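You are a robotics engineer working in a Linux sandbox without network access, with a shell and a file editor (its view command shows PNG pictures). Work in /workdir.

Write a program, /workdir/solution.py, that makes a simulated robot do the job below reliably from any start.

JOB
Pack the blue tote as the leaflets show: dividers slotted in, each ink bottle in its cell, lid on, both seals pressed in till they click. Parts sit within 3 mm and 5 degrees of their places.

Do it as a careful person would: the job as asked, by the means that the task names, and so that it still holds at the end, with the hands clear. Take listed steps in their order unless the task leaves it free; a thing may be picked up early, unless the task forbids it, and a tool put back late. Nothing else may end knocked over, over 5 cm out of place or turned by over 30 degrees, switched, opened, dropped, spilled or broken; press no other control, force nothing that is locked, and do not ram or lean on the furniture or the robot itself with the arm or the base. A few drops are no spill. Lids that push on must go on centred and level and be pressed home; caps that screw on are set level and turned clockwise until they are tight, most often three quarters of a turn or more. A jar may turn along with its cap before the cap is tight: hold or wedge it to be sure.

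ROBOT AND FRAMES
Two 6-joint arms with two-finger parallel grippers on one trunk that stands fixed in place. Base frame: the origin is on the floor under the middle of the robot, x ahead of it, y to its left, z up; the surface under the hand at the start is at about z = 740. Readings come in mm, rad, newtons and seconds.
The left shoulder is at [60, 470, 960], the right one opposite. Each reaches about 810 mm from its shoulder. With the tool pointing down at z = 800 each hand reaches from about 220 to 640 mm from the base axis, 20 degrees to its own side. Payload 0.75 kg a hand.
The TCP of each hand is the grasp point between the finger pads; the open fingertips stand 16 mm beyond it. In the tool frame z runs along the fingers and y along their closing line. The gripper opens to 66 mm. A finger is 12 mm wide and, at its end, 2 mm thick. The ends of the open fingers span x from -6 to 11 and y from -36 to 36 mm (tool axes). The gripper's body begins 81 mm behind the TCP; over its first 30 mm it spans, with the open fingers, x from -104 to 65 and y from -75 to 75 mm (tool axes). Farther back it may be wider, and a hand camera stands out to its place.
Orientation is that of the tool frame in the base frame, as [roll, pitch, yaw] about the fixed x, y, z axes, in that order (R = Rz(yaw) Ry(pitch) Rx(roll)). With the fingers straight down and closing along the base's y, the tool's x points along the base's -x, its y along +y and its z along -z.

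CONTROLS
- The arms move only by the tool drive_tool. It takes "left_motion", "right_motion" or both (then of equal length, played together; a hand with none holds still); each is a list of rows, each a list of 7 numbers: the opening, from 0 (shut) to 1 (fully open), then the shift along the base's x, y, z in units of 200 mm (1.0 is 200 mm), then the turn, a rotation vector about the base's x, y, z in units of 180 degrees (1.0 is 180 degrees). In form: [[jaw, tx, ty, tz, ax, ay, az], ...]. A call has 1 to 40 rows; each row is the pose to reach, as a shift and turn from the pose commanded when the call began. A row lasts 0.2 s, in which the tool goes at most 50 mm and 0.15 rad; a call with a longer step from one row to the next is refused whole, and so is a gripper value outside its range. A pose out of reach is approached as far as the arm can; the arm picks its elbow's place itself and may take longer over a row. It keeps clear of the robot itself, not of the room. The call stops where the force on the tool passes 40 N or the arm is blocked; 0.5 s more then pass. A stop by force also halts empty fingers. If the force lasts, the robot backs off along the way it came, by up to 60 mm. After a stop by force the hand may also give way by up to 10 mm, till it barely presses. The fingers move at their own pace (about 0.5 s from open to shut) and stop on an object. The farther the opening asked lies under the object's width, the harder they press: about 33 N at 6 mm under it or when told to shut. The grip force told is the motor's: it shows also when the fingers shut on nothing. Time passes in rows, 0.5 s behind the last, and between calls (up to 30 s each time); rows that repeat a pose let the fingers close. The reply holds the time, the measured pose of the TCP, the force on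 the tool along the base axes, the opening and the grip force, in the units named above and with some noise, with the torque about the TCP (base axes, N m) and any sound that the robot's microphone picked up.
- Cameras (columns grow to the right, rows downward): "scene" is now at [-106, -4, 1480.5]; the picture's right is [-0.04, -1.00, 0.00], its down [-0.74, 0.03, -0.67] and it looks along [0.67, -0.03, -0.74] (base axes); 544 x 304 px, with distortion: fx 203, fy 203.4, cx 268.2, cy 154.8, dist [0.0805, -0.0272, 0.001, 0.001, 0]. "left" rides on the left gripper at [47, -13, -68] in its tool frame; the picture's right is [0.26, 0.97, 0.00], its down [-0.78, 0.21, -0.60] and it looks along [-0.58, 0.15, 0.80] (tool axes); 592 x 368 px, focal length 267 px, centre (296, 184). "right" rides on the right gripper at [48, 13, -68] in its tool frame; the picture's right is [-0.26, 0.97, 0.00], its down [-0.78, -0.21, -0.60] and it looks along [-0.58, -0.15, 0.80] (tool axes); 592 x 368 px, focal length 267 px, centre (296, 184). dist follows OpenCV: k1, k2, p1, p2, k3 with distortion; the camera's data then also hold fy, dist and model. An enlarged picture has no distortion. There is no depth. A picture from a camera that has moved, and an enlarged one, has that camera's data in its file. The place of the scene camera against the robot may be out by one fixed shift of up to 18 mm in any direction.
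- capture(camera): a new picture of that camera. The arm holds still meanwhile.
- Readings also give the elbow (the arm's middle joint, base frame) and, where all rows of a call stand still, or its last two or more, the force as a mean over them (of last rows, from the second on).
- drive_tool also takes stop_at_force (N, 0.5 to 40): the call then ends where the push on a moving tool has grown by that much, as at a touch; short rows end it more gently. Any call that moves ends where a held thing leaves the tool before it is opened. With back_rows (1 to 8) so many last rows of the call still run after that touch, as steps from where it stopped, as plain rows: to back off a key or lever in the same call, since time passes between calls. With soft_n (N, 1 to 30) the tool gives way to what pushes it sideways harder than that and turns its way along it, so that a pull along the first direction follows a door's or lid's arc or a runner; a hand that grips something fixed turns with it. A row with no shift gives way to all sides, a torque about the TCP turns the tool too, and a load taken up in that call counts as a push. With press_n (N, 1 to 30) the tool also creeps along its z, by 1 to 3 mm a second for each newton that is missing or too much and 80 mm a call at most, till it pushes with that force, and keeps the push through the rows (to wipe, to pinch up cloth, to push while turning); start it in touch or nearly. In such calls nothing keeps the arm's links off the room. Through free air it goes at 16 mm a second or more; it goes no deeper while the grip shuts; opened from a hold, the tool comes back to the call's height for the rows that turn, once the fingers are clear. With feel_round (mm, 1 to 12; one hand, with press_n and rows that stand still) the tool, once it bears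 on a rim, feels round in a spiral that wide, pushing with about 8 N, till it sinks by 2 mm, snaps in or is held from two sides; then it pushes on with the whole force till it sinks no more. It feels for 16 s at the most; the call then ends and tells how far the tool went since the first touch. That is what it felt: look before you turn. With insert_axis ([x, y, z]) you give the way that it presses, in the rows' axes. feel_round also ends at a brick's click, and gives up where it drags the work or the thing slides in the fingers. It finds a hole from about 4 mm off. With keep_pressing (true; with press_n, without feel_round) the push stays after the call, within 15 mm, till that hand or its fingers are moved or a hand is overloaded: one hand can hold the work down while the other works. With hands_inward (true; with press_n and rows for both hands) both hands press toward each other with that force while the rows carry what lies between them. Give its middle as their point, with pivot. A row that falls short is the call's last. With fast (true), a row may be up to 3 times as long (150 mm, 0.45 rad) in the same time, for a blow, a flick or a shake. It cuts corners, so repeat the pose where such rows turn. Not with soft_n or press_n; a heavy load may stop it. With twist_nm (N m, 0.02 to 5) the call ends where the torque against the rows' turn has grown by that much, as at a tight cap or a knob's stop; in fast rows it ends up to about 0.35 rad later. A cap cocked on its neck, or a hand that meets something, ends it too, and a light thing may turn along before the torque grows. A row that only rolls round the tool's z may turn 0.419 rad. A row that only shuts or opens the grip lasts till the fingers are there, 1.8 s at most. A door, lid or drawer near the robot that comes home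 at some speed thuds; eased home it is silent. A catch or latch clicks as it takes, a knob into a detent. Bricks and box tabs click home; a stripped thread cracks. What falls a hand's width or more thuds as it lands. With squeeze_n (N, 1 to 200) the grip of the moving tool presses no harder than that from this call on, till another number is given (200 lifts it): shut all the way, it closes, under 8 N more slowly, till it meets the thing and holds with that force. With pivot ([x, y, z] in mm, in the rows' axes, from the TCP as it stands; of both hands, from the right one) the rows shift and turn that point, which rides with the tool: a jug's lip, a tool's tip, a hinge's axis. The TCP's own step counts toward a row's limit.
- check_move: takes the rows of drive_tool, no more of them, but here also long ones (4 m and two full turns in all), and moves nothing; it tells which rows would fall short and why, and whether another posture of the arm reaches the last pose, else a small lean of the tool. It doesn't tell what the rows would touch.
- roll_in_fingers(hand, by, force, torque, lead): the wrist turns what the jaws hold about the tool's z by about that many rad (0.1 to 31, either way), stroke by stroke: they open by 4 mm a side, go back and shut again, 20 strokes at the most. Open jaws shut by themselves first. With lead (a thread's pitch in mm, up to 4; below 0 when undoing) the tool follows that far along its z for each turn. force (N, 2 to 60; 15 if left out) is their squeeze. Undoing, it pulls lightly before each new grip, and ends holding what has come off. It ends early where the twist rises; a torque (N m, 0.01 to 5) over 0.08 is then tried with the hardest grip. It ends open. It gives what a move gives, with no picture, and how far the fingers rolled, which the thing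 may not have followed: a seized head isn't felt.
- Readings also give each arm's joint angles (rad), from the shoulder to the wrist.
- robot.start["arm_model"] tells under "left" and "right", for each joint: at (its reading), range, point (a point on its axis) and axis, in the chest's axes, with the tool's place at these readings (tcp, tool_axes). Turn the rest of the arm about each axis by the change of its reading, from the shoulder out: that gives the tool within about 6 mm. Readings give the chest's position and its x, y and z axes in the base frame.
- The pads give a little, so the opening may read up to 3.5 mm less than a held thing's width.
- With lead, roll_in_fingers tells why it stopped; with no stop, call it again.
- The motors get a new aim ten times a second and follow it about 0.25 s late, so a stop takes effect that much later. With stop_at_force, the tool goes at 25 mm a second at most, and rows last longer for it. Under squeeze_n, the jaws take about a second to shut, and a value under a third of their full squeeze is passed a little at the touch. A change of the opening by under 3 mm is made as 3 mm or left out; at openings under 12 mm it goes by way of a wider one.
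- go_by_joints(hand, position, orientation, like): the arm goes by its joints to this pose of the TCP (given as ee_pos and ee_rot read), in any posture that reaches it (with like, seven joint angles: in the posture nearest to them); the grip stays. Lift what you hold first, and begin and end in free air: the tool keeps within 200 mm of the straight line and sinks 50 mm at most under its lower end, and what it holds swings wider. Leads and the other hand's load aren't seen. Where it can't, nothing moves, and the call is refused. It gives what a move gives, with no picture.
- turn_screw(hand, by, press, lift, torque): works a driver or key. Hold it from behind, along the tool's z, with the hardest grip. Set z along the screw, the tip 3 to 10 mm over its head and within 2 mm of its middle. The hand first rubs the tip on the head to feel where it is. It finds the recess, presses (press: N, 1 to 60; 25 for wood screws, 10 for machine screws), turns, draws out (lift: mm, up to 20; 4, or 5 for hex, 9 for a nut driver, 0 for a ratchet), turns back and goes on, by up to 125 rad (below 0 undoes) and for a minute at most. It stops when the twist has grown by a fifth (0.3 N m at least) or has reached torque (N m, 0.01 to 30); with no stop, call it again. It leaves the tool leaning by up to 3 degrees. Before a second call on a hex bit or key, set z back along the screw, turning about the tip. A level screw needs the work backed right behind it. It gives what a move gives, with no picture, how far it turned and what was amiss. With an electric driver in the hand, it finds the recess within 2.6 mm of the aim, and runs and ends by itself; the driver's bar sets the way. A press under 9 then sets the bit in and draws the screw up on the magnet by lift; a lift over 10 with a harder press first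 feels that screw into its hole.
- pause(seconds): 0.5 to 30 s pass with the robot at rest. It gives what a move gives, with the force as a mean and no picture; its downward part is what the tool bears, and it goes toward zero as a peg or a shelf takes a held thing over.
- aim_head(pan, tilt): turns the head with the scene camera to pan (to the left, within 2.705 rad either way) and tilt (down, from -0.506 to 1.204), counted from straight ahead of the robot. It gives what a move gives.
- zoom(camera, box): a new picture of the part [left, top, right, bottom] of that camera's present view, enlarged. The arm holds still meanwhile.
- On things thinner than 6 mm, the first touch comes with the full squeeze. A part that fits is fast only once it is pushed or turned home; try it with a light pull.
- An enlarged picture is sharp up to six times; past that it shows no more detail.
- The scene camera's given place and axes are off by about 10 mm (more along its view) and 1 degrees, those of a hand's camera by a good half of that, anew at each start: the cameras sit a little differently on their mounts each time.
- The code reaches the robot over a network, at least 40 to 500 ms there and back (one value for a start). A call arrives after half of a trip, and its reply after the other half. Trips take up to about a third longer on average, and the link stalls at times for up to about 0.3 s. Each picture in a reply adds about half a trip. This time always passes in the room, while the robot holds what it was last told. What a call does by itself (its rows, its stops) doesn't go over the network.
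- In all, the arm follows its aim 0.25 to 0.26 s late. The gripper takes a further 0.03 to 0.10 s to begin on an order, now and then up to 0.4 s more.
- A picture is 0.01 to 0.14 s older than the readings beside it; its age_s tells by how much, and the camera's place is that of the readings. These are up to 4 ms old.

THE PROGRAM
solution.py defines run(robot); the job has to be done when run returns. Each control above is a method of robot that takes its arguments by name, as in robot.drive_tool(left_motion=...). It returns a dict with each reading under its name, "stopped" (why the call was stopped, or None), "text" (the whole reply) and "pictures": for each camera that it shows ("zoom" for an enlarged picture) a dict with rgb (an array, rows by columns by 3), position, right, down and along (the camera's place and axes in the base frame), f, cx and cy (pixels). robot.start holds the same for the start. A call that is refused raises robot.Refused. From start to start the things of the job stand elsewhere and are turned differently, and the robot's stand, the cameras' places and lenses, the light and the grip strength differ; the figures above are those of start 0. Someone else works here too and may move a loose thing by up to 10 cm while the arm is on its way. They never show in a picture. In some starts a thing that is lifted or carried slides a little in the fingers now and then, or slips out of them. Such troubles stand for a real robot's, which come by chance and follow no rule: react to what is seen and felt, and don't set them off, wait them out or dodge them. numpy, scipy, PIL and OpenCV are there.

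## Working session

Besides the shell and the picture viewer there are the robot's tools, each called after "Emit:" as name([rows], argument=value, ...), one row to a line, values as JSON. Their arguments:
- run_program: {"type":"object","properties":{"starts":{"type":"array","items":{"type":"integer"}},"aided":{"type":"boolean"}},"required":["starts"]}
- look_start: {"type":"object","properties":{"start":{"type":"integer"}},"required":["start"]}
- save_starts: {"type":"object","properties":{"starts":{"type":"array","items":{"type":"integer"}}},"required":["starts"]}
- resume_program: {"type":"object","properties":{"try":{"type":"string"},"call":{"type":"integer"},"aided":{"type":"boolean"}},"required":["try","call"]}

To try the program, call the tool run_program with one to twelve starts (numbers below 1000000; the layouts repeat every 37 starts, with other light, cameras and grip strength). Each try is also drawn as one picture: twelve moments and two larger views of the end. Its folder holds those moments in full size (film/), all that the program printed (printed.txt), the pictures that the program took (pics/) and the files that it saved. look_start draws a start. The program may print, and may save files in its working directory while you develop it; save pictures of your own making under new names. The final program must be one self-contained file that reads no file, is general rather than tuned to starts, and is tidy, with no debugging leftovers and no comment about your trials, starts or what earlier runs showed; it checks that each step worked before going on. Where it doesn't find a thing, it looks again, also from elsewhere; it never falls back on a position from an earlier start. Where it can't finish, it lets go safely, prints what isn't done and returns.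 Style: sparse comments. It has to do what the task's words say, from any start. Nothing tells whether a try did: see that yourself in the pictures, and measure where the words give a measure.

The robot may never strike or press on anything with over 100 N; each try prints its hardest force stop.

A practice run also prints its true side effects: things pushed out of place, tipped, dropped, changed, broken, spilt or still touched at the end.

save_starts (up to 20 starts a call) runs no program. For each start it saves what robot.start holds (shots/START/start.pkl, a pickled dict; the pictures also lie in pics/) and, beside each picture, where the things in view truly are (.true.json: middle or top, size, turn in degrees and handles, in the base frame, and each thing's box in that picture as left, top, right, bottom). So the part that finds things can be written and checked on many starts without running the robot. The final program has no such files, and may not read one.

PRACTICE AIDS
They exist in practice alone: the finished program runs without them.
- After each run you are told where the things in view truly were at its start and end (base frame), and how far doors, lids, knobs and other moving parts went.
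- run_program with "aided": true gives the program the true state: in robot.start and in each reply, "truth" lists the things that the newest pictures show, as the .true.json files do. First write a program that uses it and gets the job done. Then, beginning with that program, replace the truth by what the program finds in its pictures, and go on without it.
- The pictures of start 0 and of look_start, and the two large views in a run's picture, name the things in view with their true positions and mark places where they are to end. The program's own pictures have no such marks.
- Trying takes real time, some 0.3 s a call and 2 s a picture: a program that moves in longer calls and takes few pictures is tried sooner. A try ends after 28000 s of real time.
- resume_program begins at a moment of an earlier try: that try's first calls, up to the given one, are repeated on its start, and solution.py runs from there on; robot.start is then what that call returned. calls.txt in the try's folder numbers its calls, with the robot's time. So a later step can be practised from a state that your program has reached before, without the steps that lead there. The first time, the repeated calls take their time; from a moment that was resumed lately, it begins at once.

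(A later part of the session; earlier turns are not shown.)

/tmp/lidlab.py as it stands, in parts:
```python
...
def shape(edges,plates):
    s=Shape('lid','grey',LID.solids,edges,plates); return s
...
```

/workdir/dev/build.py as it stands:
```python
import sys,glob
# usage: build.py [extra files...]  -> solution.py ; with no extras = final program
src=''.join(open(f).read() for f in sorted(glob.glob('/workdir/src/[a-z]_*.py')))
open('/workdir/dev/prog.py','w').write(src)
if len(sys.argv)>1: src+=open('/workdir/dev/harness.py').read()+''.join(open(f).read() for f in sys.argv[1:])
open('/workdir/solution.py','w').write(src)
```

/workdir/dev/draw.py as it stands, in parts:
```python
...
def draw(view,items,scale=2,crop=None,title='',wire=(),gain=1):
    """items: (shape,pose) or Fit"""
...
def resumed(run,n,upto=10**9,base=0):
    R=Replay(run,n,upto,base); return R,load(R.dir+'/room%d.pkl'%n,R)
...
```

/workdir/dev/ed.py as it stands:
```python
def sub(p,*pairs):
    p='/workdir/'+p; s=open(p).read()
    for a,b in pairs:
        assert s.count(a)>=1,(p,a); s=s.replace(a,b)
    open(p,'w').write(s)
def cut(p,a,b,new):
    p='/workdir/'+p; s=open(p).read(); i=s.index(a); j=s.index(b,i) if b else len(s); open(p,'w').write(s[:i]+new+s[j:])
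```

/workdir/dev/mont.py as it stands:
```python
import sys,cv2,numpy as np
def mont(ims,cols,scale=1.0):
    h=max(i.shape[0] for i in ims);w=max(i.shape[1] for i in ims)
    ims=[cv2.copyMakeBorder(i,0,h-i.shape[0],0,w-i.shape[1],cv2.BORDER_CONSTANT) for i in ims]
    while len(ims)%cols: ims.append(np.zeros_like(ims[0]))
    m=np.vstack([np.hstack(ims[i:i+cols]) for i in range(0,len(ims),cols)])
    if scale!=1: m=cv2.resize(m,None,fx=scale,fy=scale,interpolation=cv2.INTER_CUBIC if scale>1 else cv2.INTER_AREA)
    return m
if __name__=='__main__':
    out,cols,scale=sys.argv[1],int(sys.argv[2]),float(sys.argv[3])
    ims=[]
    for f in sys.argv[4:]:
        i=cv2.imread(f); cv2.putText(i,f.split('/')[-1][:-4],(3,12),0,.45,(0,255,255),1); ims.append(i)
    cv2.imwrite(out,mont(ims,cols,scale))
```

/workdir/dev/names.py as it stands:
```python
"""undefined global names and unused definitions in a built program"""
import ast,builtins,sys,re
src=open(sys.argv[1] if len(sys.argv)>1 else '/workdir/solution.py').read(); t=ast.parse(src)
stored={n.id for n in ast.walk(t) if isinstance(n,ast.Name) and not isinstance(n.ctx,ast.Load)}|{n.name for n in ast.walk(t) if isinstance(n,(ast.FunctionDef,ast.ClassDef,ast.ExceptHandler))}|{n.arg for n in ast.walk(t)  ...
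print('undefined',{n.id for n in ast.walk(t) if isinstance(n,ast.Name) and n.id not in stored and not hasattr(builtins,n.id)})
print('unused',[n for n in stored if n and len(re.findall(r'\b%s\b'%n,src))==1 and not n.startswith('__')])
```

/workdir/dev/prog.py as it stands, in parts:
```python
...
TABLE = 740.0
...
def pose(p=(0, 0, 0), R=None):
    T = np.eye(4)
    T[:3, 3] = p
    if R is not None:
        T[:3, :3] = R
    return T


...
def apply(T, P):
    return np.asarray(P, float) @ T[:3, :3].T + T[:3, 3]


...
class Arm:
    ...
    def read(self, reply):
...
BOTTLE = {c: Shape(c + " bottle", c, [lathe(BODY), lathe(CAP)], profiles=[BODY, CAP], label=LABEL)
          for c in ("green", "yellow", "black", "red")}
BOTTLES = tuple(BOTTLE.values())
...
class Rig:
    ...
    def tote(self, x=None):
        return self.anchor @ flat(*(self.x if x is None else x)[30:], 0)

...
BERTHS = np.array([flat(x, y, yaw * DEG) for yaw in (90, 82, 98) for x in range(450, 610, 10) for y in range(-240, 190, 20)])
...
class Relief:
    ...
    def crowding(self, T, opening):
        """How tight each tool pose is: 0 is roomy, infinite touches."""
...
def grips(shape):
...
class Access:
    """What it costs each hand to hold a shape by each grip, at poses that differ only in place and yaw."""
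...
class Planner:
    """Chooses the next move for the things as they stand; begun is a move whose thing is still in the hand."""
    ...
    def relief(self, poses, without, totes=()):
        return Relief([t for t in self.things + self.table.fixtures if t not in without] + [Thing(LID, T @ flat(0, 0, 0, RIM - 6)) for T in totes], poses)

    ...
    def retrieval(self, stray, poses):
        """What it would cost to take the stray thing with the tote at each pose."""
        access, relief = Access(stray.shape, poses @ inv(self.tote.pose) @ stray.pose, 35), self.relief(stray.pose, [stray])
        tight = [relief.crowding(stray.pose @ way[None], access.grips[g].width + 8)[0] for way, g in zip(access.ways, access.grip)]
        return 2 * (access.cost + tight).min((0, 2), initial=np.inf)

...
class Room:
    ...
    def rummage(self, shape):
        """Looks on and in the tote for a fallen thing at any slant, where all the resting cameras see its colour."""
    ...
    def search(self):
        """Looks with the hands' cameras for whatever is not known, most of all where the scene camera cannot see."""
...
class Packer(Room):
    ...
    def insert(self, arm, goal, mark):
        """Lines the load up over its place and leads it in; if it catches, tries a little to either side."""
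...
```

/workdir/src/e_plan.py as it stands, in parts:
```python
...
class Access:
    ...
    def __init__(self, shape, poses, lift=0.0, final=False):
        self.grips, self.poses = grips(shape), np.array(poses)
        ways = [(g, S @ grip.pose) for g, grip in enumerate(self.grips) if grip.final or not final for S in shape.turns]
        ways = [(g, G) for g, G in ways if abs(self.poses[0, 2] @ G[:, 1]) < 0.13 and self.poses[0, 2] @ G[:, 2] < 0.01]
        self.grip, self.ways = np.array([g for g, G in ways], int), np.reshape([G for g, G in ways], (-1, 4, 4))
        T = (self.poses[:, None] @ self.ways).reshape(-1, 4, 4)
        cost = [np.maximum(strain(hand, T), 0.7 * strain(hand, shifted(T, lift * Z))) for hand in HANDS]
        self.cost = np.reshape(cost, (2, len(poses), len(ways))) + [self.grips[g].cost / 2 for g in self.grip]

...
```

```bash
cd /workdir && cat /tmp/t9.py; cat dev/draw.py | head -60
```

```text
exec(open('/workdir/dev/draw.py').read())
import re,time
src=open('/workdir/dev/x_spy.py').read(); exec(src[src.index('def describe'):src.index('def report')])
cases=[]
for d in sorted(glob.glob('/workdir/runs/039_*')):
    txt=open(d+'/log.txt').read()
    for m in re.finditer(r'DROP (\w+).*\n(?:.*\n)*?RUMMAGE (\d+) .*true (.*)',txt): cases.append((os.path.basename(d),int(m.group(2)),m.group(1),m.group(3)))
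for run,n,c,true in cases[int(sys.argv[1])::2]:
    R,room=resumed(run,n); before=list(room.things); FITS.clear(); t0=time.process_time()
    room.rummage(BOTTLE[c]); new=[t for t in room.things if t not in before]
    f=max(FITS[3:],key=lambda f:f.score); t1=time.process_time()
    txt='%s %d %s %.2f %d %s %d true %s cpu %d'%(run[-3:],n,c,f.share,len(new),apply(f.pose,f.shape.middle).round(),np.arccos(min(1,f.pose[2,2]))/DEG,true,t1-t0)
    if new:
        m=Planner(room.things,room.table).next([]); txt+=' | '+(describe(m)+' w%d lying %d'%(m.width,m.goal[2,2]<.5) if m else 'NONE')+' cpu %d'%(time.process_time()-t1)
    print(txt.replace(' bottle','').replace('.0',''),flush=True)
import sys; sys.path.insert(0,'/workdir/dev')
from prog import *
from mont import mont
import pickle,glob
np.set_printoptions(precision=2,suppress=True,linewidth=180)
def draw(view,items,scale=2,crop=None,title='',wire=(),gain=1):
    """items: (shape,pose) or Fit"""
    im=cv2.resize(np.clip(view.rgb[:,:,::-1]*gain,0,255).astype(np.uint8),None,fx=scale,fy=scale,interpolation=cv2.INTER_CUBIC); allp=[]
    for it in items:
        if not isinstance(it,Fit):
            f=Fit.__new__(Fit); f.shape,f.pose=it[:2]; f.but=it[2] if len(it)>2 else None; it=f
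        E=it.visible(view)
        if len(E)==0: continue
        uv=view.project(apply(it.pose,E[:,:3]))*scale; allp.append(uv)
        for p in uv: cv2.circle(im,(int((p[0]-.5)*16),int((p[1]-.5)*16)),14,(0,255,0) if it.shape.colour!='green' else (255,0,255),-1,cv2.LINE_AA,4)
    for sh,T in wire:
        for s in sh.solids:
            uv=view.project(apply(T,s.corners))*scale; allp.append(uv)
            cv2.polylines(im,[cv2.convexHull(np.clip(uv,-5000,5000).astype(np.int32))],True,(0,255,255),1,cv2.LINE_AA)
    if crop is not None and allp:
        c=np.vstack(allp); c=(c.min(0)+c.max(0))/2; w,h=crop; x=int(np.clip(c[0]-w/2,0,max(0,im.shape[1]-w))); y=int(np.clip(c[1]-h/2,0,max(0,im.shape[0]-h))); im=im[y:y+h,x:x+w].copy()
    cv2.putText(im,title,(3,12),0,.45,(0,255,255),1); return im
def show(ims,cols,scale=1): cv2.imwrite('/workdir/dev/m.png',mont(ims,cols,scale))
class End(BaseException): pass
import json,os
exec(open('/workdir/dev/x_common.py').read())
class Replay:
    """replays the calls of a run from call number n on (n = a checkpoint)"""
    class Refused(Exception): pass
    def __init__(s,run,n=0,upto=10**9,base=0):
        s.dir=glob.glob(f'/workdir/runs/{run}*')[0]; s.log=[l for l in pickle.load(open(s.dir+'/rec.pkl','rb')) if not isinstance(l[2],str)]; s.i=n-base; s.upto=upto-base; s.b0=base; s.truth=None
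    def pictures(s,n):
        out={}
        shots=[i+1+s.b0 for i,l in enumerate(s.log) if l[0] in ('capture','zoom')]
        files=sorted((f for f in glob.glob(s.dir+'/pics/*.png') if not f.split('/')[-1].startswith('000')),key=lambda f:int(f.split('/')[-1].split('_')[0]))
        files=files[len(files)-len(shots):]
        for f in [files[shots.index(n)]] if n in shots else []:
            p=json.load(open(f[:-3]+'json')); p['rgb']=cv2.imread(f)[:,:,::-1]; out[f[:-4].split('_')[-1]]=p
        return out
    def __getattr__(s,name):
        if name.startswith('__'): raise AttributeError(name)
        def call(**k):
            if s.i>=min(s.upto,len(s.log)) or s.log[s.i][0]!=name: raise End(s.i+s.b0,name)
            r=s.log[s.i][2]; s.i+=1; s.truth=r.get('truth') or s.truth
            return dict(r,pictures=s.pictures(s.i+s.b0))
        return call
def resumed(run,n,upto=10**9,base=0):
    R=Replay(run,n,upto,base); return R,load(R.dir+'/room%d.pkl'%n,R)
FITS=[]
_init=Fit.__init__
def _spy(s,shape,prior,*a,**k): _init(s,shape,prior,*a,**k); s.prior=prior; FITS.append(s)
Fit.__init__=_spy
def rect(view,T,u,v,ur,vr,s=6,grid=10,title='',gain=1.3,o=(0,0,0)):
    """rectify onto plane o+a*u+b*v in frame T"""
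    a=np.arange(ur[0],ur[1],1/s)+.5/s; b=np.arange(vr[1],vr[0],-1/s)-.5/s
    P=apply(T,np.array(o)+a[None,:,None]*np.array(u,float)+b[:,None,None]*np.array(v,float))
    at=(view.project(P)-.5).astype(np.float32); im=np.clip(cv2.remap(view.rgb,at[...,0],at[...,1],cv2.INTER_CUBIC)[:,:,::-1]*gain,0,255).astype(np.uint8).copy()
    for x in np.arange(np.ceil(ur[0]/grid)*grid,ur[1],grid):
        for y in np.arange(np.ceil(vr[0]/grid)*grid,vr[1],grid): cv2.circle(im,(int((x-ur[0])*s),int((vr[1]-y)*s)),1,(255,255,255),-1)
        if round(x/grid)%2==0: cv2.putText(im,'%d'%x,(int((x-ur[0])*s)-8,im.shape[0]-3),0,.35,(0,255,255))
```

```bash
cd /workdir && python dev/build.py && cat > /tmp/t10.py <<'EOF'
exec(open('/workdir/dev/draw.py').read())
import re,time
for run,n in (('039_start425',707),('039_start427',910),('039_start431',747),('039_start429',629)):
    txt=open('/workdir/runs/%s/log.txt'%run).read()
    c=re.search(r'RUMMAGE %d (\w+)'%n,txt).group(1)
    R,room=resumed(run,n); before=list(room.things)
    room.rummage(BOTTLE[c]); new=[t for t in room.things if t not in before]
    t=new[0]; P=Planner(room.things,room.table)
    L=inv(room.tote.pose)@t.pose
    print(run,n,c,'mid',apply(L,t.shape.middle),'axis',L[:3,2],'tote',room.tote.pose[:2,3],'strays',len(P.strays))
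    a=Access(t.shape,[t.pose],35); rel=P.relief(t.pose,[t])
    tight=np.array([rel.crowding(t.pose@w[None],a.grips[g].width+8)[0] for w,g in zip(a.ways,a.grip)])
    print(' ways',len(a.ways),'free',(tight<np.inf).sum(), 'reach',(a.cost.min(0)[0]<np.inf).sum())
    for w,g,k,cst in zip(a.ways,a.grip,tight,a.cost.min(0)[0]):
        if k<np.inf: print('   ',g,a.grips[g].width,k,cst,(t.pose@w)[:3,2])
    poses=np.concatenate([[room.tote.pose],BERTHS]); r=P.retrieval(t,poses); print(' retr',r.min())
EOF
python /tmp/t10.py
```

```text
039_start425 707 yellow mid [ 85.18 -34.14  64.94] axis [-0.95 -0.06  0.3 ] tote [460.5    0.51] strays 1
 ways 32 free 0 reach 18
 retr inf
039_start427 910 green mid [-97.05  21.7   65.63] axis [-0.05 -0.96  0.29] tote [508.75  80.27] strays 1
 ways 32 free 0 reach 4
 retr inf
039_start431 747 yellow mid [ 85.02 -32.32  65.58] axis [-0.95 -0.08  0.3 ] tote [526.21  60.5 ] strays 1
 ways 32 free 0 reach 4
 retr inf
039_start429 629 black mid [46.41  0.84 81.06] axis [-0.97  0.26 -0.01] tote [458.36  18.12] strays 1
 ways 28 free 0 reach 22
 retr inf
```

```bash
cd /workdir && python - <<'EOF'
import sys; sys.path.insert(0,'/workdir/dev')
from ed import *
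sub('src/e_plan.py',("""        ways = [(g, G) for g, G in ways if abs(self.poses[0, 2] @ G[:, 1]) < 0.13 and self.poses[0, 2] @ G[:, 2] < 0.01]
""","""        up, slant = self.poses[0, 2], 0.35 if shape in BOTTLES and self.poses[0, 2, 3] > TABLE + 35 else 0.13
        ways = [(g, G) for g, G in ways if abs(up @ G[:, 1]) < slant and up @ G[:, 2] < 0.01]
"""))
EOF
python dev/build.py && python /tmp/t10.py
```

```text
039_start425 707 yellow mid [ 85.18 -34.14  64.94] axis [-0.95 -0.06  0.3 ] tote [460.5    0.51] strays 1
 ways 96 free 5 reach 54
    13 30 1.1 inf [ 0.15  0.41 -0.9 ]
    15 30 1.1 inf [ 0.16  0.3  -0.94]
    17 30 1.1 inf [ 0.16  0.18 -0.97]
    18 30 1.1 inf [ 0.15  0.04 -0.99]
    19 30 1.1 inf [ 0.15  0.04 -0.99]
 retr 3.4257720552550426
039_start427 910 green mid [-97.05  21.7   65.63] axis [-0.05 -0.96  0.29] tote [508.75  80.27] strays 1
 ways 96 free 9 reach 14
    11 30 0.6 inf [-0.57 -0.04 -0.82]
    12 30 1.4000000000000001 inf [-0.45 -0.08 -0.89]
    13 30 0.3 inf [-0.45 -0.08 -0.89]
    14 30 0.3 inf [-0.35 -0.12 -0.93]
    15 30 0.3 inf [-0.35 -0.12 -0.93]
    16 30 0.3 inf [-0.23 -0.15 -0.96]
    17 30 0.3 inf [-0.23 -0.15 -0.96]
    18 30 0.3 inf [-0.1  -0.19 -0.98]
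    19 30 0.3 inf [-0.1  -0.19 -0.98]
 retr 2.082877346144782
039_start431 747 yellow mid [ 85.02 -32.32  65.58] axis [-0.95 -0.08  0.3 ] tote [526.21  60.5 ] strays 1
 ways 96 free 9 reach 10
    11 30 1.1 inf [ 0.15  0.54 -0.83]
    12 30 1.1 inf [ 0.16  0.42 -0.89]
    13 30 0.3 inf [ 0.16  0.42 -0.89]
    14 30 1.1 inf [ 0.17  0.3  -0.94]
    15 30 0.3 inf [ 0.17  0.3  -0.94]
    16 30 0.3 inf [ 0.18  0.18 -0.97]
    17 30 0.3 inf [ 0.18  0.18 -0.97]
    18 30 0.3 inf [ 0.19  0.04 -0.98]
    19 30 0.3 inf [ 0.19  0.04 -0.98]
 retr 1.8257751025425062
039_start429 629 black mid [46.41  0.84 81.06] axis [-0.97  0.26 -0.01] tote [458.36  18.12] strays 1
 ways 84 free 13 reach 61
    13 30 0.6 0.8834977906280094 [-0.17  0.7  -0.69]
    14 30 1.8 1.5476408284387473 [-0.2   0.61 -0.76]
    15 30 0.3 1.6061595957956198 [-0.2   0.61 -0.76]
    16 30 0.6 2.7295940143679394 [-0.24  0.51 -0.82]
    17 30 0.3 inf [-0.24  0.51 -0.82]
    18 30 0.3 inf [-0.28  0.39 -0.88]
    19 30 0.3 inf [-0.28  0.39 -0.88]
    20 52 0.3 3.681518793106079 [ 0.2   0.29 -0.93]
    21 52 0.3 3.6372385025024414 [ 0.2   0.29 -0.93]
    22 52 0.0 2.5241847205907106 [ 0.17 -0.01 -0.99]
    23 52 0.0 2.665051206946373 [ 0.17 -0.01 -0.99]
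    24 52 0.0 2.5451171472668648 [ 0.12 -0.32 -0.94]
    25 52 0.0 2.6278904527425766 [ 0.12 -0.32 -0.94]
 retr 2.307847144500709
```

```bash
cd /workdir && python - <<'EOF'
import sys; sys.path.insert(0,'/workdir/dev')
from ed import *
sub('src/e_plan.py',("""0.35 if shape in BOTTLES and self.poses[0, 2, 3] > TABLE + 35 else 0.13""","""0.35 if shape in BOTTLES else 0.13"""))
EOF
python dev/build.py && (timeout 550 python /tmp/t9.py 0 > /tmp/t9_0.txt 2>&1 & timeout 550 python /tmp/t9.py 1 > /tmp/t9_1.txt 2>&1; wait); cat /tmp/t9_0.txt /tmp/t9_1.txt | cut -c1-210
```

```text
425 412 red 0.96 1 [438. 101. 816.] 37 true [([442, 98, 815], 37)] cpu 18 | left red [460.  98.]->[490. 240.] place None cost 4.4 tilt 28,8 w30 lying 0 cpu 0
425 707 yellow 0.97 1 [507.  80. 805.] 72 true [([510, 76, 805], 72)] cpu 16 | right tote [460.   1.]->[ 460. -100.] place None cost 0.1 tilt 0,0 w34 lying 0 cpu 1
427 616 yellow 0.59 0 [551. 132. 801.] 23 true [([556, 138, 780], 0)] cpu 15
427 910 green 0.98 1 [474. -13. 806.] 73 true [([472, -9, 805], 73)] cpu 15 | right seal [ 661. -206.]->[ 651. -269.] place None cost 6.1 tilt 30,30 w18 lying 1 cpu 8
429 502 green 0.97 1 [423. 143. 863.] 0 true [([424, 142, 862], 0)] cpu 16 | left green [423. 143.]->[439. -82.] place 5 cost 3.4 tilt 39,39 w30 lying 0 cpu 0
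431 477 black 0.87 1 [560. 155. 806.] 73 true [([556, 157, 805], 73)] cpu 15 | left black [595. 152.]->[555.  24.] place 8 cost 3.1 tilt 34,39 w30 lying 0 cpu 0
431 747 yellow 0.95 1 [568. 141. 806.] 72 true [([564, 144, 805], 73)] cpu 15 | right tote [526.  60.]->[ 510. -140.] place None cost 0.4 tilt 17,18 w34 lying 0 cpu 1
433 608 green 0.97 1 [573.  56. 816.] 37 true [([577, 53, 815], 37)] cpu 17 | left green [551.  56.]->[450. 220.] place None cost 7.7 tilt 34,70 w30 lying 0 cpu 1
433 995 green 0.90 1 [552. 255. 824.] 109 true [([556, 251, 822], 109)] cpu 17 | left green [552. 289.]->[530. 385.] place None cost 10.3 tilt 20,0 w52 lying 1 cpu 9
435 560 red 0.93 1 [ 462. -165.  820.] 47 true [([460, -163, 818], 48)] cpu 17 | right red [ 483. -182.]->[ 531. -300.] place 10 cost 0.3 tilt 39,8 w30 lying 0 cpu 0
435 979 yellow 0.99 1 [ 472. -243.  801.] 61 true [([469, -241, 800], 61)] cpu 14 | right yellow [ 472. -212.]->[ 470. -420.] place None cost 5 tilt 30,30 w30 lying 0 cpu 0
437 636 yellow 0.98 1 [442. 146. 857.] 11 true [([437, 150, 857], 12)] cpu 14 | left yellow [434. 146.]->[445.  29.] place 7 cost 0.4 tilt 14,23 w30 lying 0 cpu 0
437 907 black 0.86 1 [450. -40. 815.] 37 true [([447, -36, 815], 37)] cpu 12 | left black [451. -18.]->[390. 240.] place None cost 7.3 tilt 28,62 w30 lying 0 cpu 0
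439 418 red 0.93 1 [427. 185. 816.] 36 true [([425, 188, 815], 37)] cpu 14 | left red [427. 164.]->[330. 180.] place None cost 4.3 tilt 36,0 w30 lying 0 cpu 0
439 717 yellow 0.96 1 [437.  63. 812.] 89 true [([436, 66, 811], 90)] cpu 16 | left yellow [416.  33.]->[330. 180.] place None cost 9.9 tilt 31,62 w30 lying 0 cpu 0
425 558 yellow 0.99 1 [483.  56. 833.] 0 true [([486, 53, 832], 0)] cpu 16 | left yellow [483.  56.]->[530. 200.] place None cost 4.5 tilt 16,17 w30 lying 0 cpu 0
427 450 yellow 0.94 1 [470.  15. 816.] 37 true [([468, 19, 815], 37)] cpu 16 | left yellow [491.  12.]->[370. 180.] place None cost 4.4 tilt 28,8 w30 lying 0 cpu 0
427 741 black 0.92 1 [478. 179. 863.] 0 true [([475, 183, 862], 0)] cpu 16 | left black [478. 180.]->[538.   4.] place 8 cost 1.3 tilt 40,39 w30 lying 0 cpu 0
429 377 red 0.96 1 [415. 105. 781.] 0 true [([416, 104, 780], 0)] cpu 11 | left red [415. 105.]->[414. 110.] place 11 cost 1.1 tilt 0,0 w30 lying 0 cpu 0
429 629 black 0.94 1 [451.  64. 822.] 90 true [([452, 62, 821], 90)] cpu 15 | right black [456. 100.]->[ 450. -200.] place None cost 7.3 tilt 46,48 w30 lying 0 cpu 0
431 616 red 0.97 1 [525. 114. 833.] 0 true [([521, 116, 832], 0)] cpu 15 | left red [525. 114.]->[505. 160.] place 11 cost 1.7 tilt 31,30 w30 lying 0 cpu 0
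433 432 black 0.90 1 [509. -17. 801.] 61 true [([512, -20, 800], 61)] cpu 16 | right black [508.  15.]->[ 470. -240.] place None cost 5.3 tilt 38,24 w30 lying 0 cpu 0
433 857 yellow 0.98 1 [585. 299. 861.] 21 true [([589, 295, 859], 22)] cpu 17 | left yellow [585. 312.]->[520. 154.] place 7 cost 0.2 tilt 22,16 w30 lying 0 cpu 0
435 427 black 0.88 1 [ 471. -243.  801.] 62 true [([468, -241, 801], 62)] cpu 17 | right black [ 472. -211.]->[ 532. -235.] place 8 cost 1.3 tilt 32,30 w30 lying 0 cpu 0
435 765 black 0.90 1 [ 469. -111.  781.] 1 true [([467, -109, 780], 0)] cpu 12 | right black [ 468. -112.]->[ 467. -171.] place 9 cost 0.2 tilt 1,0 w30 lying 0 cpu 0
437 507 black 0.91 1 [447. 162. 815.] 37 true [([442, 165, 815], 38)] cpu 15 | left black [447. 140.]->[510.  28.] place 8 cost 0.6 tilt 6,30 w30 lying 0 cpu 0
437 768 yellow 0.61 0 [506.  90. 799.] 20 true [([508, 95, 780], 0)] cpu 15
437 1089 green 0.61 0 [353. 223. 764.] 97 true [([350, 229, 766], 90)] cpu 13
439 578 green 0.96 1 [431. 150. 854.] 0 true [([430, 153, 853], 0)] cpu 15 | left green [432. 150.]->[427. -12.] place 5 cost 0.9 tilt 17,16 w30 lying 0 cpu 0
```

```bash
cd /workdir && cp src/*.py bak/v15/ && python dev/names.py; python dev/build.py dev/x_common.py dev/x_spy.py dev/x_6.py
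```

```text
undefined set()
unused []
```

Emit:
run_program(starts=[481,482,484,485,488,489,490,491,492,494,496,497], aided=true)

```text
start 481: the program ran to its end; ended at 1696 s after 1086 calls; force stops 0; side effects: none; picture: runs/041_start481/film.png
truly, at the start (base frame, mm): blue tote middle [548.0, -141.0, 783.0], turned -97.0 degrees; long divider middle [391.0, -121.0, 774.0], turned -92.0 degrees; short divider middle [358.0, -42.0, 774.0], turned -92.0 degrees; short divider middle [352.0, -198.0, 774.0], turned -92.0 degrees; short divider middle [322.0, -40.0, 774.0], turned -92.0 degrees; red ink bottle middle [389.0, 167.0, 776.0], turned 71.0 degrees; black ink bottle middle [535.0, 186.0, 776.0], turned 91.0 degrees; yellow ink bottle middle [679.0, 159.0, 776.0], turned 86.0 degrees; green ink bottle middle [584.0, 110.0, 776.0], turned 177.0 degrees; green ink bottle middle [380.0, 298.0, 776.0], turned -160.0 degrees; yellow ink bottle middle [299.0, 243.0, 776.0], turned -89.0 degrees; black ink bottle middle [533.0, 292.0, 776.0], turned -73.0 degrees; red ink bottle middle [504.0, 108.0, 776.0], turned -13.0 degrees; grey tote lid middle [512.0, -552.0, 757.0], turned -149.0 degrees; orange seal middle [637.0, -353.0, 749.0], turned 12.0 degrees; orange seal middle [430.0, -330.0, 749.0], turned -75.0 degrees
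truly, at the end (base frame, mm): blue tote middle [515.0, 74.0, 783.0], turned -99.0 degrees; grey tote lid middle [515.0, 74.0, 837.0], turned -99.0 degrees; orange seal middle [538.0, 220.0, 830.0], turned 88.0 degrees; orange seal middle [492.0, -71.0, 830.0], turned -55.0 degrees; seal holder middle [365.0, -355.0, 751.0], turned -90.0 degrees; divider rack middle [354.0, -120.0, 751.0], turned -92.0 degrees
trying again: the arm was stopped
undone 0

start 482: the program ran to its end; ended at 1831 s after 1107 calls; force stops 0; side effects: none; picture: runs/041_start482/film.png
truly, at the start (base frame, mm): blue tote middle [540.0, -50.0, 783.0], turned -90.0 degrees; long divider middle [420.0, 31.0, 774.0], turned -93.0 degrees; short divider middle [388.0, 111.0, 774.0], turned -93.0 degrees; short divider middle [380.0, -45.0, 774.0], turned -93.0 degrees; short divider middle [352.0, 113.0, 774.0], turned -93.0 degrees; red ink bottle middle [519.0, 309.0, 776.0], turned 166.0 degrees; black ink bottle middle [495.0, 202.0, 776.0], turned -90.0 degrees; yellow ink bottle middle [660.0, 37.0, 776.0], turned 164.0 degrees; green ink bottle middle [426.0, 300.0, 776.0], turned -40.0 degrees; green ink bottle middle [332.0, 412.0, 776.0], turned 168.0 degrees; yellow ink bottle middle [338.0, 240.0, 776.0], turned -126.0 degrees; black ink bottle middle [608.0, 293.0, 776.0], turned 151.0 degrees; red ink bottle middle [570.0, 184.0, 776.0], turned -83.0 degrees; grey tote lid middle [467.0, -401.0, 757.0], turned 3.0 degrees; orange seal middle [347.0, -148.0, 749.0], turned -8.0 degrees; orange seal middle [575.0, -263.0, 749.0], turned 80.0 degrees
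truly, at the end (base frame, mm): blue tote middle [528.0, -1.0, 783.0], turned -99.0 degrees; grey tote lid middle [527.0, -1.0, 837.0], turned -99.0 degrees; orange seal middle [550.0, 144.0, 830.0], turned 105.0 degrees; orange seal middle [505.0, -146.0, 830.0], turned -105.0 degrees; seal holder middle [365.0, -255.0, 751.0], turned -90.0 degrees
trying again: the yellow bottle is not where it was
undone 0

start 484: the program ran to its end; ended at 1849 s after 1012 calls; force stops 0; side effects: none; picture: runs/041_start484/film.png
truly, at the start (base frame, mm): blue tote middle [483.0, 61.0, 783.0], turned -93.0 degrees; long divider middle [354.0, 44.0, 774.0], turned -93.0 degrees; short divider middle [322.0, 124.0, 774.0], turned -93.0 degrees; short divider middle [315.0, -32.0, 774.0], turned -93.0 degrees; short divider middle [286.0, 126.0, 774.0], turned -93.0 degrees; red ink bottle middle [303.0, 257.0, 776.0], turned -96.0 degrees; black ink bottle middle [445.0, 382.0, 776.0], turned -103.0 degrees; yellow ink bottle middle [632.0, 202.0, 776.0], turned 176.0 degrees; green ink bottle middle [318.0, 463.0, 776.0], turned 171.0 degrees; green ink bottle middle [476.0, 493.0, 776.0], turned 122.0 degrees; yellow ink bottle middle [537.0, 272.0, 776.0], turned 96.0 degrees; black ink bottle middle [574.0, 351.0, 776.0], turned -75.0 degrees; red ink bottle middle [565.0, 503.0, 776.0], turned -18.0 degrees; grey tote lid middle [449.0, -331.0, 757.0], turned 2.0 degrees; orange seal middle [513.0, -147.0, 749.0], turned -47.0 degrees; orange seal middle [435.0, -190.0, 749.0], turned 122.0 degrees
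truly, at the end (base frame, mm): blue tote middle [466.0, 81.0, 783.0], turned -98.0 degrees; grey tote lid middle [465.0, 81.0, 837.0], turned -98.0 degrees; orange seal middle [445.0, -65.0, 830.0], turned -90.0 degrees; orange seal middle [486.0, 226.0, 830.0], turned 56.0 degrees; seal holder middle [315.0, -155.0, 751.0], turned -90.0 degrees
trying again: the arm was stopped
trying again: the arm was stopped
trying again: the arm was stopped
undone 0

start 485: the program ran to its end; ended at 1415 s after 904 calls; force stops 0; side effects: none; picture: runs/041_start485/film.png
truly, at the start (base frame, mm): blue tote middle [579.0, -58.0, 783.0], turned -95.0 degrees; long divider middle [401.0, -31.0, 774.0], turned -90.0 degrees; short divider middle [365.0, 47.0, 774.0], turned -90.0 degrees; short divider middle [366.0, -109.0, 774.0], turned -90.0 degrees; short divider middle [329.0, 46.0, 774.0], turned -90.0 degrees; red ink bottle middle [592.0, 224.0, 776.0], turned -96.0 degrees; black ink bottle middle [338.0, 165.0, 776.0], turned -102.0 degrees; yellow ink bottle middle [678.0, 181.0, 776.0], turned 121.0 degrees; green ink bottle middle [459.0, 381.0, 776.0], turned -154.0 degrees; green ink bottle middle [490.0, 187.0, 776.0], turned -20.0 degrees; yellow ink bottle middle [331.0, 267.0, 776.0], turned -109.0 degrees; black ink bottle middle [562.0, 345.0, 776.0], turned -50.0 degrees; red ink bottle middle [357.0, 396.0, 776.0], turned -8.0 degrees; grey tote lid middle [522.0, -451.0, 757.0], turned 8.0 degrees; orange seal middle [448.0, -201.0, 749.0], turned 30.0 degrees; orange seal middle [530.0, -273.0, 749.0], turned 128.0 degrees
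truly, at the end (base frame, mm): blue tote middle [521.0, 40.0, 783.0], turned -98.0 degrees; long divider middle [520.0, 40.0, 770.0], turned -98.0 degrees; short divider middle [529.0, 103.0, 770.0], turned 172.0 degrees; short divider middle [512.0, -23.0, 770.0], turned -8.0 degrees; short divider middle [521.0, 40.0, 770.0], turned 172.0 degrees; red ink bottle middle [502.0, 141.0, 780.0], turned -14.0 degrees; black ink bottle middle [549.0, 4.0, 780.0], turned 6.0 degrees; yellow ink bottle middle [678.0, 181.0, 776.0], turned 121.0 degrees; green ink bottle middle [477.0, -50.0, 780.0], turned -72.0 degrees; green ink bottle middle [566.0, 132.0, 780.0], turned 106.0 degrees; yellow ink bottle middle [558.0, 67.0, 780.0], turned -11.0 degrees; black ink bottle middle [494.0, 76.0, 780.0], turned -56.0 degrees; red ink bottle middle [540.0, -60.0, 780.0], turned 166.0 degrees; grey tote lid middle [522.0, -451.0, 757.0], turned 8.0 degrees; orange seal middle [350.0, -317.0, 749.0], turned -130.0 degrees; orange seal middle [384.0, -360.0, 749.0], turned 178.0 degrees
trying again: the arm was stopped
trying again: the yellow bottle is not where it was
stopped: no yellow bottle is in sight and reach
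undone 4

start 488: the program ran to its end; ended at 1447 s after 969 calls; force stops 0; side effects: none; picture: runs/041_start488/film.png
truly, at the start (base frame, mm): blue tote middle [523.0, 74.0, 783.0], turned -97.0 degrees; long divider middle [401.0, 50.0, 774.0], turned -90.0 degrees; short divider middle [365.0, 128.0, 774.0], turned -90.0 degrees; short divider middle [365.0, -28.0, 774.0], turned -90.0 degrees; short divider middle [329.0, 128.0, 774.0], turned -90.0 degrees; red ink bottle middle [441.0, 294.0, 776.0], turned 111.0 degrees; black ink bottle middle [674.0, 186.0, 776.0], turned -64.0 degrees; yellow ink bottle middle [541.0, 349.0, 776.0], turned 96.0 degrees; green ink bottle middle [356.0, 423.0, 776.0], turned 38.0 degrees; green ink bottle middle [543.0, 426.0, 776.0], turned 9.0 degrees; yellow ink bottle middle [460.0, 482.0, 776.0], turned 56.0 degrees; black ink bottle middle [631.0, 360.0, 776.0], turned -5.0 degrees; red ink bottle middle [329.0, 299.0, 776.0], turned -152.0 degrees; grey tote lid middle [537.0, -409.0, 757.0], turned -29.0 degrees; orange seal middle [286.0, -36.0, 749.0], turned 65.0 degrees; orange seal middle [523.0, -164.0, 749.0], turned 147.0 degrees
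truly, at the end (base frame, mm): blue tote middle [524.0, 72.0, 783.0], turned -97.0 degrees; grey tote lid middle [524.0, 72.0, 837.0], turned 83.0 degrees; orange seal middle [542.0, 218.0, 830.0], turned 82.0 degrees; orange seal middle [506.0, -74.0, 830.0], turned -101.0 degrees; seal holder middle [365.0, -155.0, 751.0], turned -90.0 degrees
trying again: the black bottle is not where it was
trying again: the seal has come out of its catch
undone 0

start 489: the program ran to its end; ended at 1490 s after 981 calls; force stops 0; side effects: none; picture: runs/041_start489/film.png
truly, at the start (base frame, mm): blue tote middle [535.0, -85.0, 783.0], turned -84.0 degrees; long divider middle [411.0, -61.0, 774.0], turned -90.0 degrees; short divider middle [374.0, 17.0, 774.0], turned -90.0 degrees; short divider middle [375.0, -139.0, 774.0], turned -90.0 degrees; short divider middle [338.0, 17.0, 774.0], turned -90.0 degrees; red ink bottle middle [431.0, 185.0, 776.0], turned 125.0 degrees; black ink bottle middle [533.0, 210.0, 776.0], turned -75.0 degrees; yellow ink bottle middle [646.0, 150.0, 776.0], turned -158.0 degrees; green ink bottle middle [320.0, 144.0, 776.0], turned -141.0 degrees; green ink bottle middle [542.0, 351.0, 776.0], turned 23.0 degrees; yellow ink bottle middle [310.0, 264.0, 776.0], turned -111.0 degrees; black ink bottle middle [412.0, 367.0, 776.0], turned 72.0 degrees; red ink bottle middle [632.0, 345.0, 776.0], turned 55.0 degrees; grey tote lid middle [464.0, -432.0, 757.0], turned -9.0 degrees; orange seal middle [352.0, -299.0, 749.0], turned 150.0 degrees; orange seal middle [451.0, -305.0, 749.0], turned 4.0 degrees
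truly, at the end (base frame, mm): blue tote middle [525.0, 38.0, 783.0], turned -98.0 degrees; grey tote lid middle [524.0, 37.0, 837.0], turned -98.0 degrees; orange seal middle [546.0, 183.0, 830.0], turned 69.0 degrees; orange seal middle [504.0, -108.0, 830.0], turned -69.0 degrees; seal holder middle [365.0, -255.0, 751.0], turned -90.0 degrees
trying again: the black bottle is not where it was
undone 0

start 490: the program ran to its end; ended at 1854 s after 1112 calls; force stops 0; side effects: none; picture: runs/041_start490/film.png
truly, at the start (base frame, mm): blue tote middle [622.0, -193.0, 783.0], turned 91.0 degrees; long divider middle [391.0, -157.0, 774.0], turned -85.0 degrees; short divider middle [348.0, -82.0, 774.0], turned -85.0 degrees; short divider middle [362.0, -238.0, 774.0], turned -85.0 degrees; short divider middle [313.0, -85.0, 774.0], turned -85.0 degrees; red ink bottle middle [492.0, -126.0, 776.0], turned 50.0 degrees; black ink bottle middle [548.0, 259.0, 776.0], turned -81.0 degrees; yellow ink bottle middle [683.0, 165.0, 776.0], turned 70.0 degrees; green ink bottle middle [448.0, 175.0, 776.0], turned 93.0 degrees; green ink bottle middle [470.0, -34.0, 776.0], turned -31.0 degrees; yellow ink bottle middle [453.0, 65.0, 776.0], turned 176.0 degrees; black ink bottle middle [361.0, 232.0, 776.0], turned -144.0 degrees; red ink bottle middle [349.0, 72.0, 776.0], turned -25.0 degrees; grey tote lid middle [508.0, -505.0, 757.0], turned -171.0 degrees; orange seal middle [296.0, -410.0, 749.0], turned 38.0 degrees; orange seal middle [459.0, -373.0, 749.0], turned 0.0 degrees
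truly, at the end (base frame, mm): blue tote middle [482.0, -16.0, 783.0], turned 97.0 degrees; long divider middle [482.0, -16.0, 770.0], turned 97.0 degrees; short divider middle [490.0, -79.0, 770.0], turned 7.0 degrees; yellow ink bottle middle [453.0, -51.0, 780.0], turned 2.0 degrees; black ink bottle middle [518.0, -43.0, 780.0], turned -32.0 degrees; red ink bottle middle [525.0, -107.0, 780.0], turned -107.0 degrees; grey tote lid middle [482.0, -16.0, 837.0], turned 97.0 degrees; orange seal middle [463.0, 130.0, 830.0], turned -155.0 degrees; orange seal middle [500.0, -162.0, 830.0], turned -66.0 degrees; seal holder middle [365.0, -355.0, 751.0], turned -90.0 degrees; divider rack middle [355.0, -160.0, 751.0], turned -85.0 degrees
trying again: the yellow bottle is not where it was
trying again: the seal is not seen in the hand
undone 0

start 491: the program ran to its end; ended at 2066 s after 1114 calls; force stops 0; side effects: none; picture: runs/041_start491/film.png
truly, at the start (base frame, mm): blue tote middle [522.0, -148.0, 783.0], turned -98.0 degrees; long divider middle [382.0, -140.0, 774.0], turned -92.0 degrees; short divider middle [349.0, -61.0, 774.0], turned -92.0 degrees; short divider middle [344.0, -217.0, 774.0], turned -92.0 degrees; short divider middle [313.0, -60.0, 774.0], turned -92.0 degrees; red ink bottle middle [573.0, 298.0, 776.0], turned -37.0 degrees; black ink bottle middle [339.0, 68.0, 776.0], turned 2.0 degrees; yellow ink bottle middle [594.0, 79.0, 776.0], turned 9.0 degrees; green ink bottle middle [424.0, 223.0, 776.0], turned -75.0 degrees; green ink bottle middle [538.0, 174.0, 776.0], turned -33.0 degrees; yellow ink bottle middle [335.0, 190.0, 776.0], turned -112.0 degrees; black ink bottle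 middle [645.0, 167.0, 776.0], turned 52.0 degrees; red ink bottle middle [508.0, 79.0, 776.0], turned 150.0 degrees; grey tote lid middle [493.0, -599.0, 757.0], turned 11.0 degrees; orange seal middle [629.0, -392.0, 749.0], turned -82.0 degrees; divider rack middle [346.0, -139.0, 751.0], turned -92.0 degrees
truly, at the end (base frame, mm): blue tote middle [500.0, 51.0, 783.0], turned -99.0 degrees; grey tote lid middle [500.0, 50.0, 837.0], turned -99.0 degrees; orange seal middle [478.0, -94.0, 830.0], turned -85.0 degrees; orange seal middle [522.0, 196.0, 830.0], turned 38.0 degrees; seal holder middle [365.0, -355.0, 751.0], turned -90.0 degrees
trying again: the green bottle is not where it was
undone 0

start 492: the program ran to its end; ended at 1815 s after 1126 calls; force stops 0; side effects: none; picture: runs/041_start492/film.png
truly, at the start (base frame, mm): blue tote middle [648.0, -161.0, 783.0], turned 78.0 degrees; long divider middle [441.0, -117.0, 774.0], turned -86.0 degrees; short divider middle [400.0, -41.0, 774.0], turned -86.0 degrees; short divider middle [410.0, -197.0, 774.0], turned -86.0 degrees; short divider middle [364.0, -43.0, 774.0], turned -86.0 degrees; red ink bottle middle [617.0, 119.0, 776.0], turned -5.0 degrees; black ink bottle middle [456.0, 346.0, 776.0], turned 68.0 degrees; yellow ink bottle middle [719.0, 140.0, 776.0], turned -17.0 degrees; green ink bottle middle [722.0, 338.0, 776.0], turned 123.0 degrees; green ink bottle middle [530.0, 101.0, 776.0], turned 67.0 degrees; yellow ink bottle middle [519.0, 255.0, 776.0], turned -51.0 degrees; black ink bottle middle [646.0, 252.0, 776.0], turned -17.0 degrees; red ink bottle middle [410.0, 244.0, 776.0], turned 64.0 degrees; grey tote lid middle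 [505.0, -496.0, 757.0], turned -9.0 degrees; orange seal middle [506.0, -250.0, 749.0], turned -63.0 degrees; orange seal middle [386.0, -362.0, 749.0], turned -160.0 degrees
truly, at the end (base frame, mm): blue tote middle [530.0, 4.0, 783.0], turned 90.0 degrees; grey tote lid middle [531.0, 3.0, 837.0], turned -90.0 degrees; orange seal middle [531.0, -143.0, 830.0], turned -12.0 degrees; orange seal middle [529.0, 151.0, 830.0], turned 31.0 degrees; seal holder middle [415.0, -305.0, 751.0], turned -90.0 degrees; divider rack middle [402.0, -119.0, 751.0], turned -86.0 degrees
undone 0

start 494: the program ran to its end; ended at 1709 s after 1056 calls; force stops 0; side effects: none; picture: runs/041_start494/film.png
truly, at the start (base frame, mm): blue tote middle [520.0, -173.0, 783.0], turned -88.0 degrees; long divider middle [393.0, -132.0, 774.0], turned -86.0 degrees; short divider middle [351.0, -57.0, 774.0], turned -86.0 degrees; short divider middle [363.0, -213.0, 774.0], turned -86.0 degrees; short divider middle [315.0, -60.0, 774.0], turned -86.0 degrees; red ink bottle middle [405.0, 78.0, 776.0], turned 26.0 degrees; black ink bottle middle [321.0, 100.0, 776.0], turned 115.0 degrees; yellow ink bottle middle [508.0, 179.0, 776.0], turned -99.0 degrees; green ink bottle middle [653.0, 178.0, 776.0], turned 175.0 degrees; green ink bottle middle [498.0, 291.0, 776.0], turned 45.0 degrees; yellow ink bottle middle [404.0, 186.0, 776.0], turned 94.0 degrees; black ink bottle middle [658.0, 263.0, 776.0], turned 25.0 degrees; red ink bottle middle [534.0, 77.0, 776.0], turned -102.0 degrees; grey tote lid middle [496.0, -594.0, 757.0], turned 169.0 degrees; orange seal middle [300.0, -433.0, 749.0], turned 67.0 degrees; divider rack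 middle [357.0, -135.0, 751.0], turned -86.0 degrees
truly, at the end (base frame, mm): blue tote middle [499.0, 59.0, 783.0], turned -98.0 degrees; grey tote lid middle [499.0, 60.0, 837.0], turned 82.0 degrees; orange seal middle [520.0, 205.0, 830.0], turned 26.0 degrees; orange seal middle [478.0, -86.0, 830.0], turned -68.0 degrees; seal holder middle [365.0, -355.0, 751.0], turned -90.0 degrees; divider rack middle [356.0, -135.0, 751.0], turned -86.0 degrees
undone 0

start 496: the program ran to its end; ended at 1579 s after 1032 calls; force stops 0; side effects: none; picture: runs/041_start496/film.png
truly, at the start (base frame, mm): blue tote middle [470.0, -201.0, 783.0], turned -96.0 degrees; long divider middle [351.0, -200.0, 774.0], turned -90.0 degrees; short divider middle [315.0, -122.0, 774.0], turned -90.0 degrees; short divider middle [315.0, -278.0, 774.0], turned -90.0 degrees; short divider middle [279.0, -122.0, 774.0], turned -90.0 degrees; red ink bottle middle [614.0, 82.0, 776.0], turned 31.0 degrees; black ink bottle middle [367.0, 101.0, 776.0], turned -61.0 degrees; yellow ink bottle middle [449.0, 28.0, 776.0], turned 4.0 degrees; green ink bottle middle [373.0, 194.0, 776.0], turned 92.0 degrees; green ink bottle middle [477.0, 183.0, 776.0], turned -174.0 degrees; yellow ink bottle middle [370.0, 298.0, 776.0], turned -107.0 degrees; black ink bottle middle [624.0, -119.0, 776.0], turned -8.0 degrees; red ink bottle middle [300.0, -4.0, 776.0], turned 80.0 degrees; grey tote lid middle [446.0, -535.0, 757.0], turned 6.0 degrees; orange seal middle [294.0, -372.0, 749.0], turned -172.0 degrees; orange seal middle [592.0, -281.0, 749.0], turned -131.0 degrees
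truly, at the end (base frame, mm): blue tote middle [472.0, 56.0, 783.0], turned -98.0 degrees; grey tote lid middle [471.0, 55.0, 837.0], turned -98.0 degrees; orange seal middle [493.0, 201.0, 830.0], turned 88.0 degrees; orange seal middle [450.0, -89.0, 830.0], turned -86.0 degrees; seal holder middle [315.0, -405.0, 751.0], turned -90.0 degrees; divider rack middle [314.0, -200.0, 751.0], turned -90.0 degrees
trying again: the green bottle is not where it was
undone 0

start 497: the program ran to its end; ended at 2040 s after 1286 calls; force stops 0; side effects: none; picture: runs/041_start497/film.png
truly, at the start (base frame, mm): blue tote middle [540.0, -50.0, 783.0], turned -90.0 degrees; long divider middle [388.0, -44.0, 774.0], turned -87.0 degrees; short divider middle [348.0, 32.0, 774.0], turned -87.0 degrees; short divider middle [356.0, -124.0, 774.0], turned -87.0 degrees; short divider middle [312.0, 30.0, 774.0], turned -87.0 degrees; red ink bottle middle [488.0, 368.0, 776.0], turned 12.0 degrees; black ink bottle middle [324.0, 165.0, 776.0], turned 41.0 degrees; yellow ink bottle middle [664.0, 137.0, 776.0], turned -67.0 degrees; green ink bottle middle [464.0, 280.0, 776.0], turned -80.0 degrees; green ink bottle middle [538.0, 181.0, 776.0], turned -39.0 degrees; yellow ink bottle middle [558.0, 280.0, 776.0], turned 157.0 degrees; black ink bottle middle [664.0, 239.0, 776.0], turned 6.0 degrees; red ink bottle middle [445.0, 180.0, 776.0], turned 34.0 degrees; grey tote lid middle [552.0, -415.0, 757.0], turned 71.0 degrees; orange seal middle [354.0, -405.0, 749.0], turned -92.0 degrees; orange seal middle [438.0, -137.0, 749.0], turned 62.0 degrees
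truly, at the end (base frame, mm): blue tote middle [512.0, 66.0, 783.0], turned -97.0 degrees; grey tote lid middle [513.0, 66.0, 837.0], turned 83.0 degrees; orange seal middle [531.0, 212.0, 830.0], turned 92.0 degrees; orange seal middle [493.0, -79.0, 830.0], turned -58.0 degrees; seal holder middle [365.0, -255.0, 751.0], turned -90.0 degrees
trying again: the black bottle is not where it was
undone 0
```

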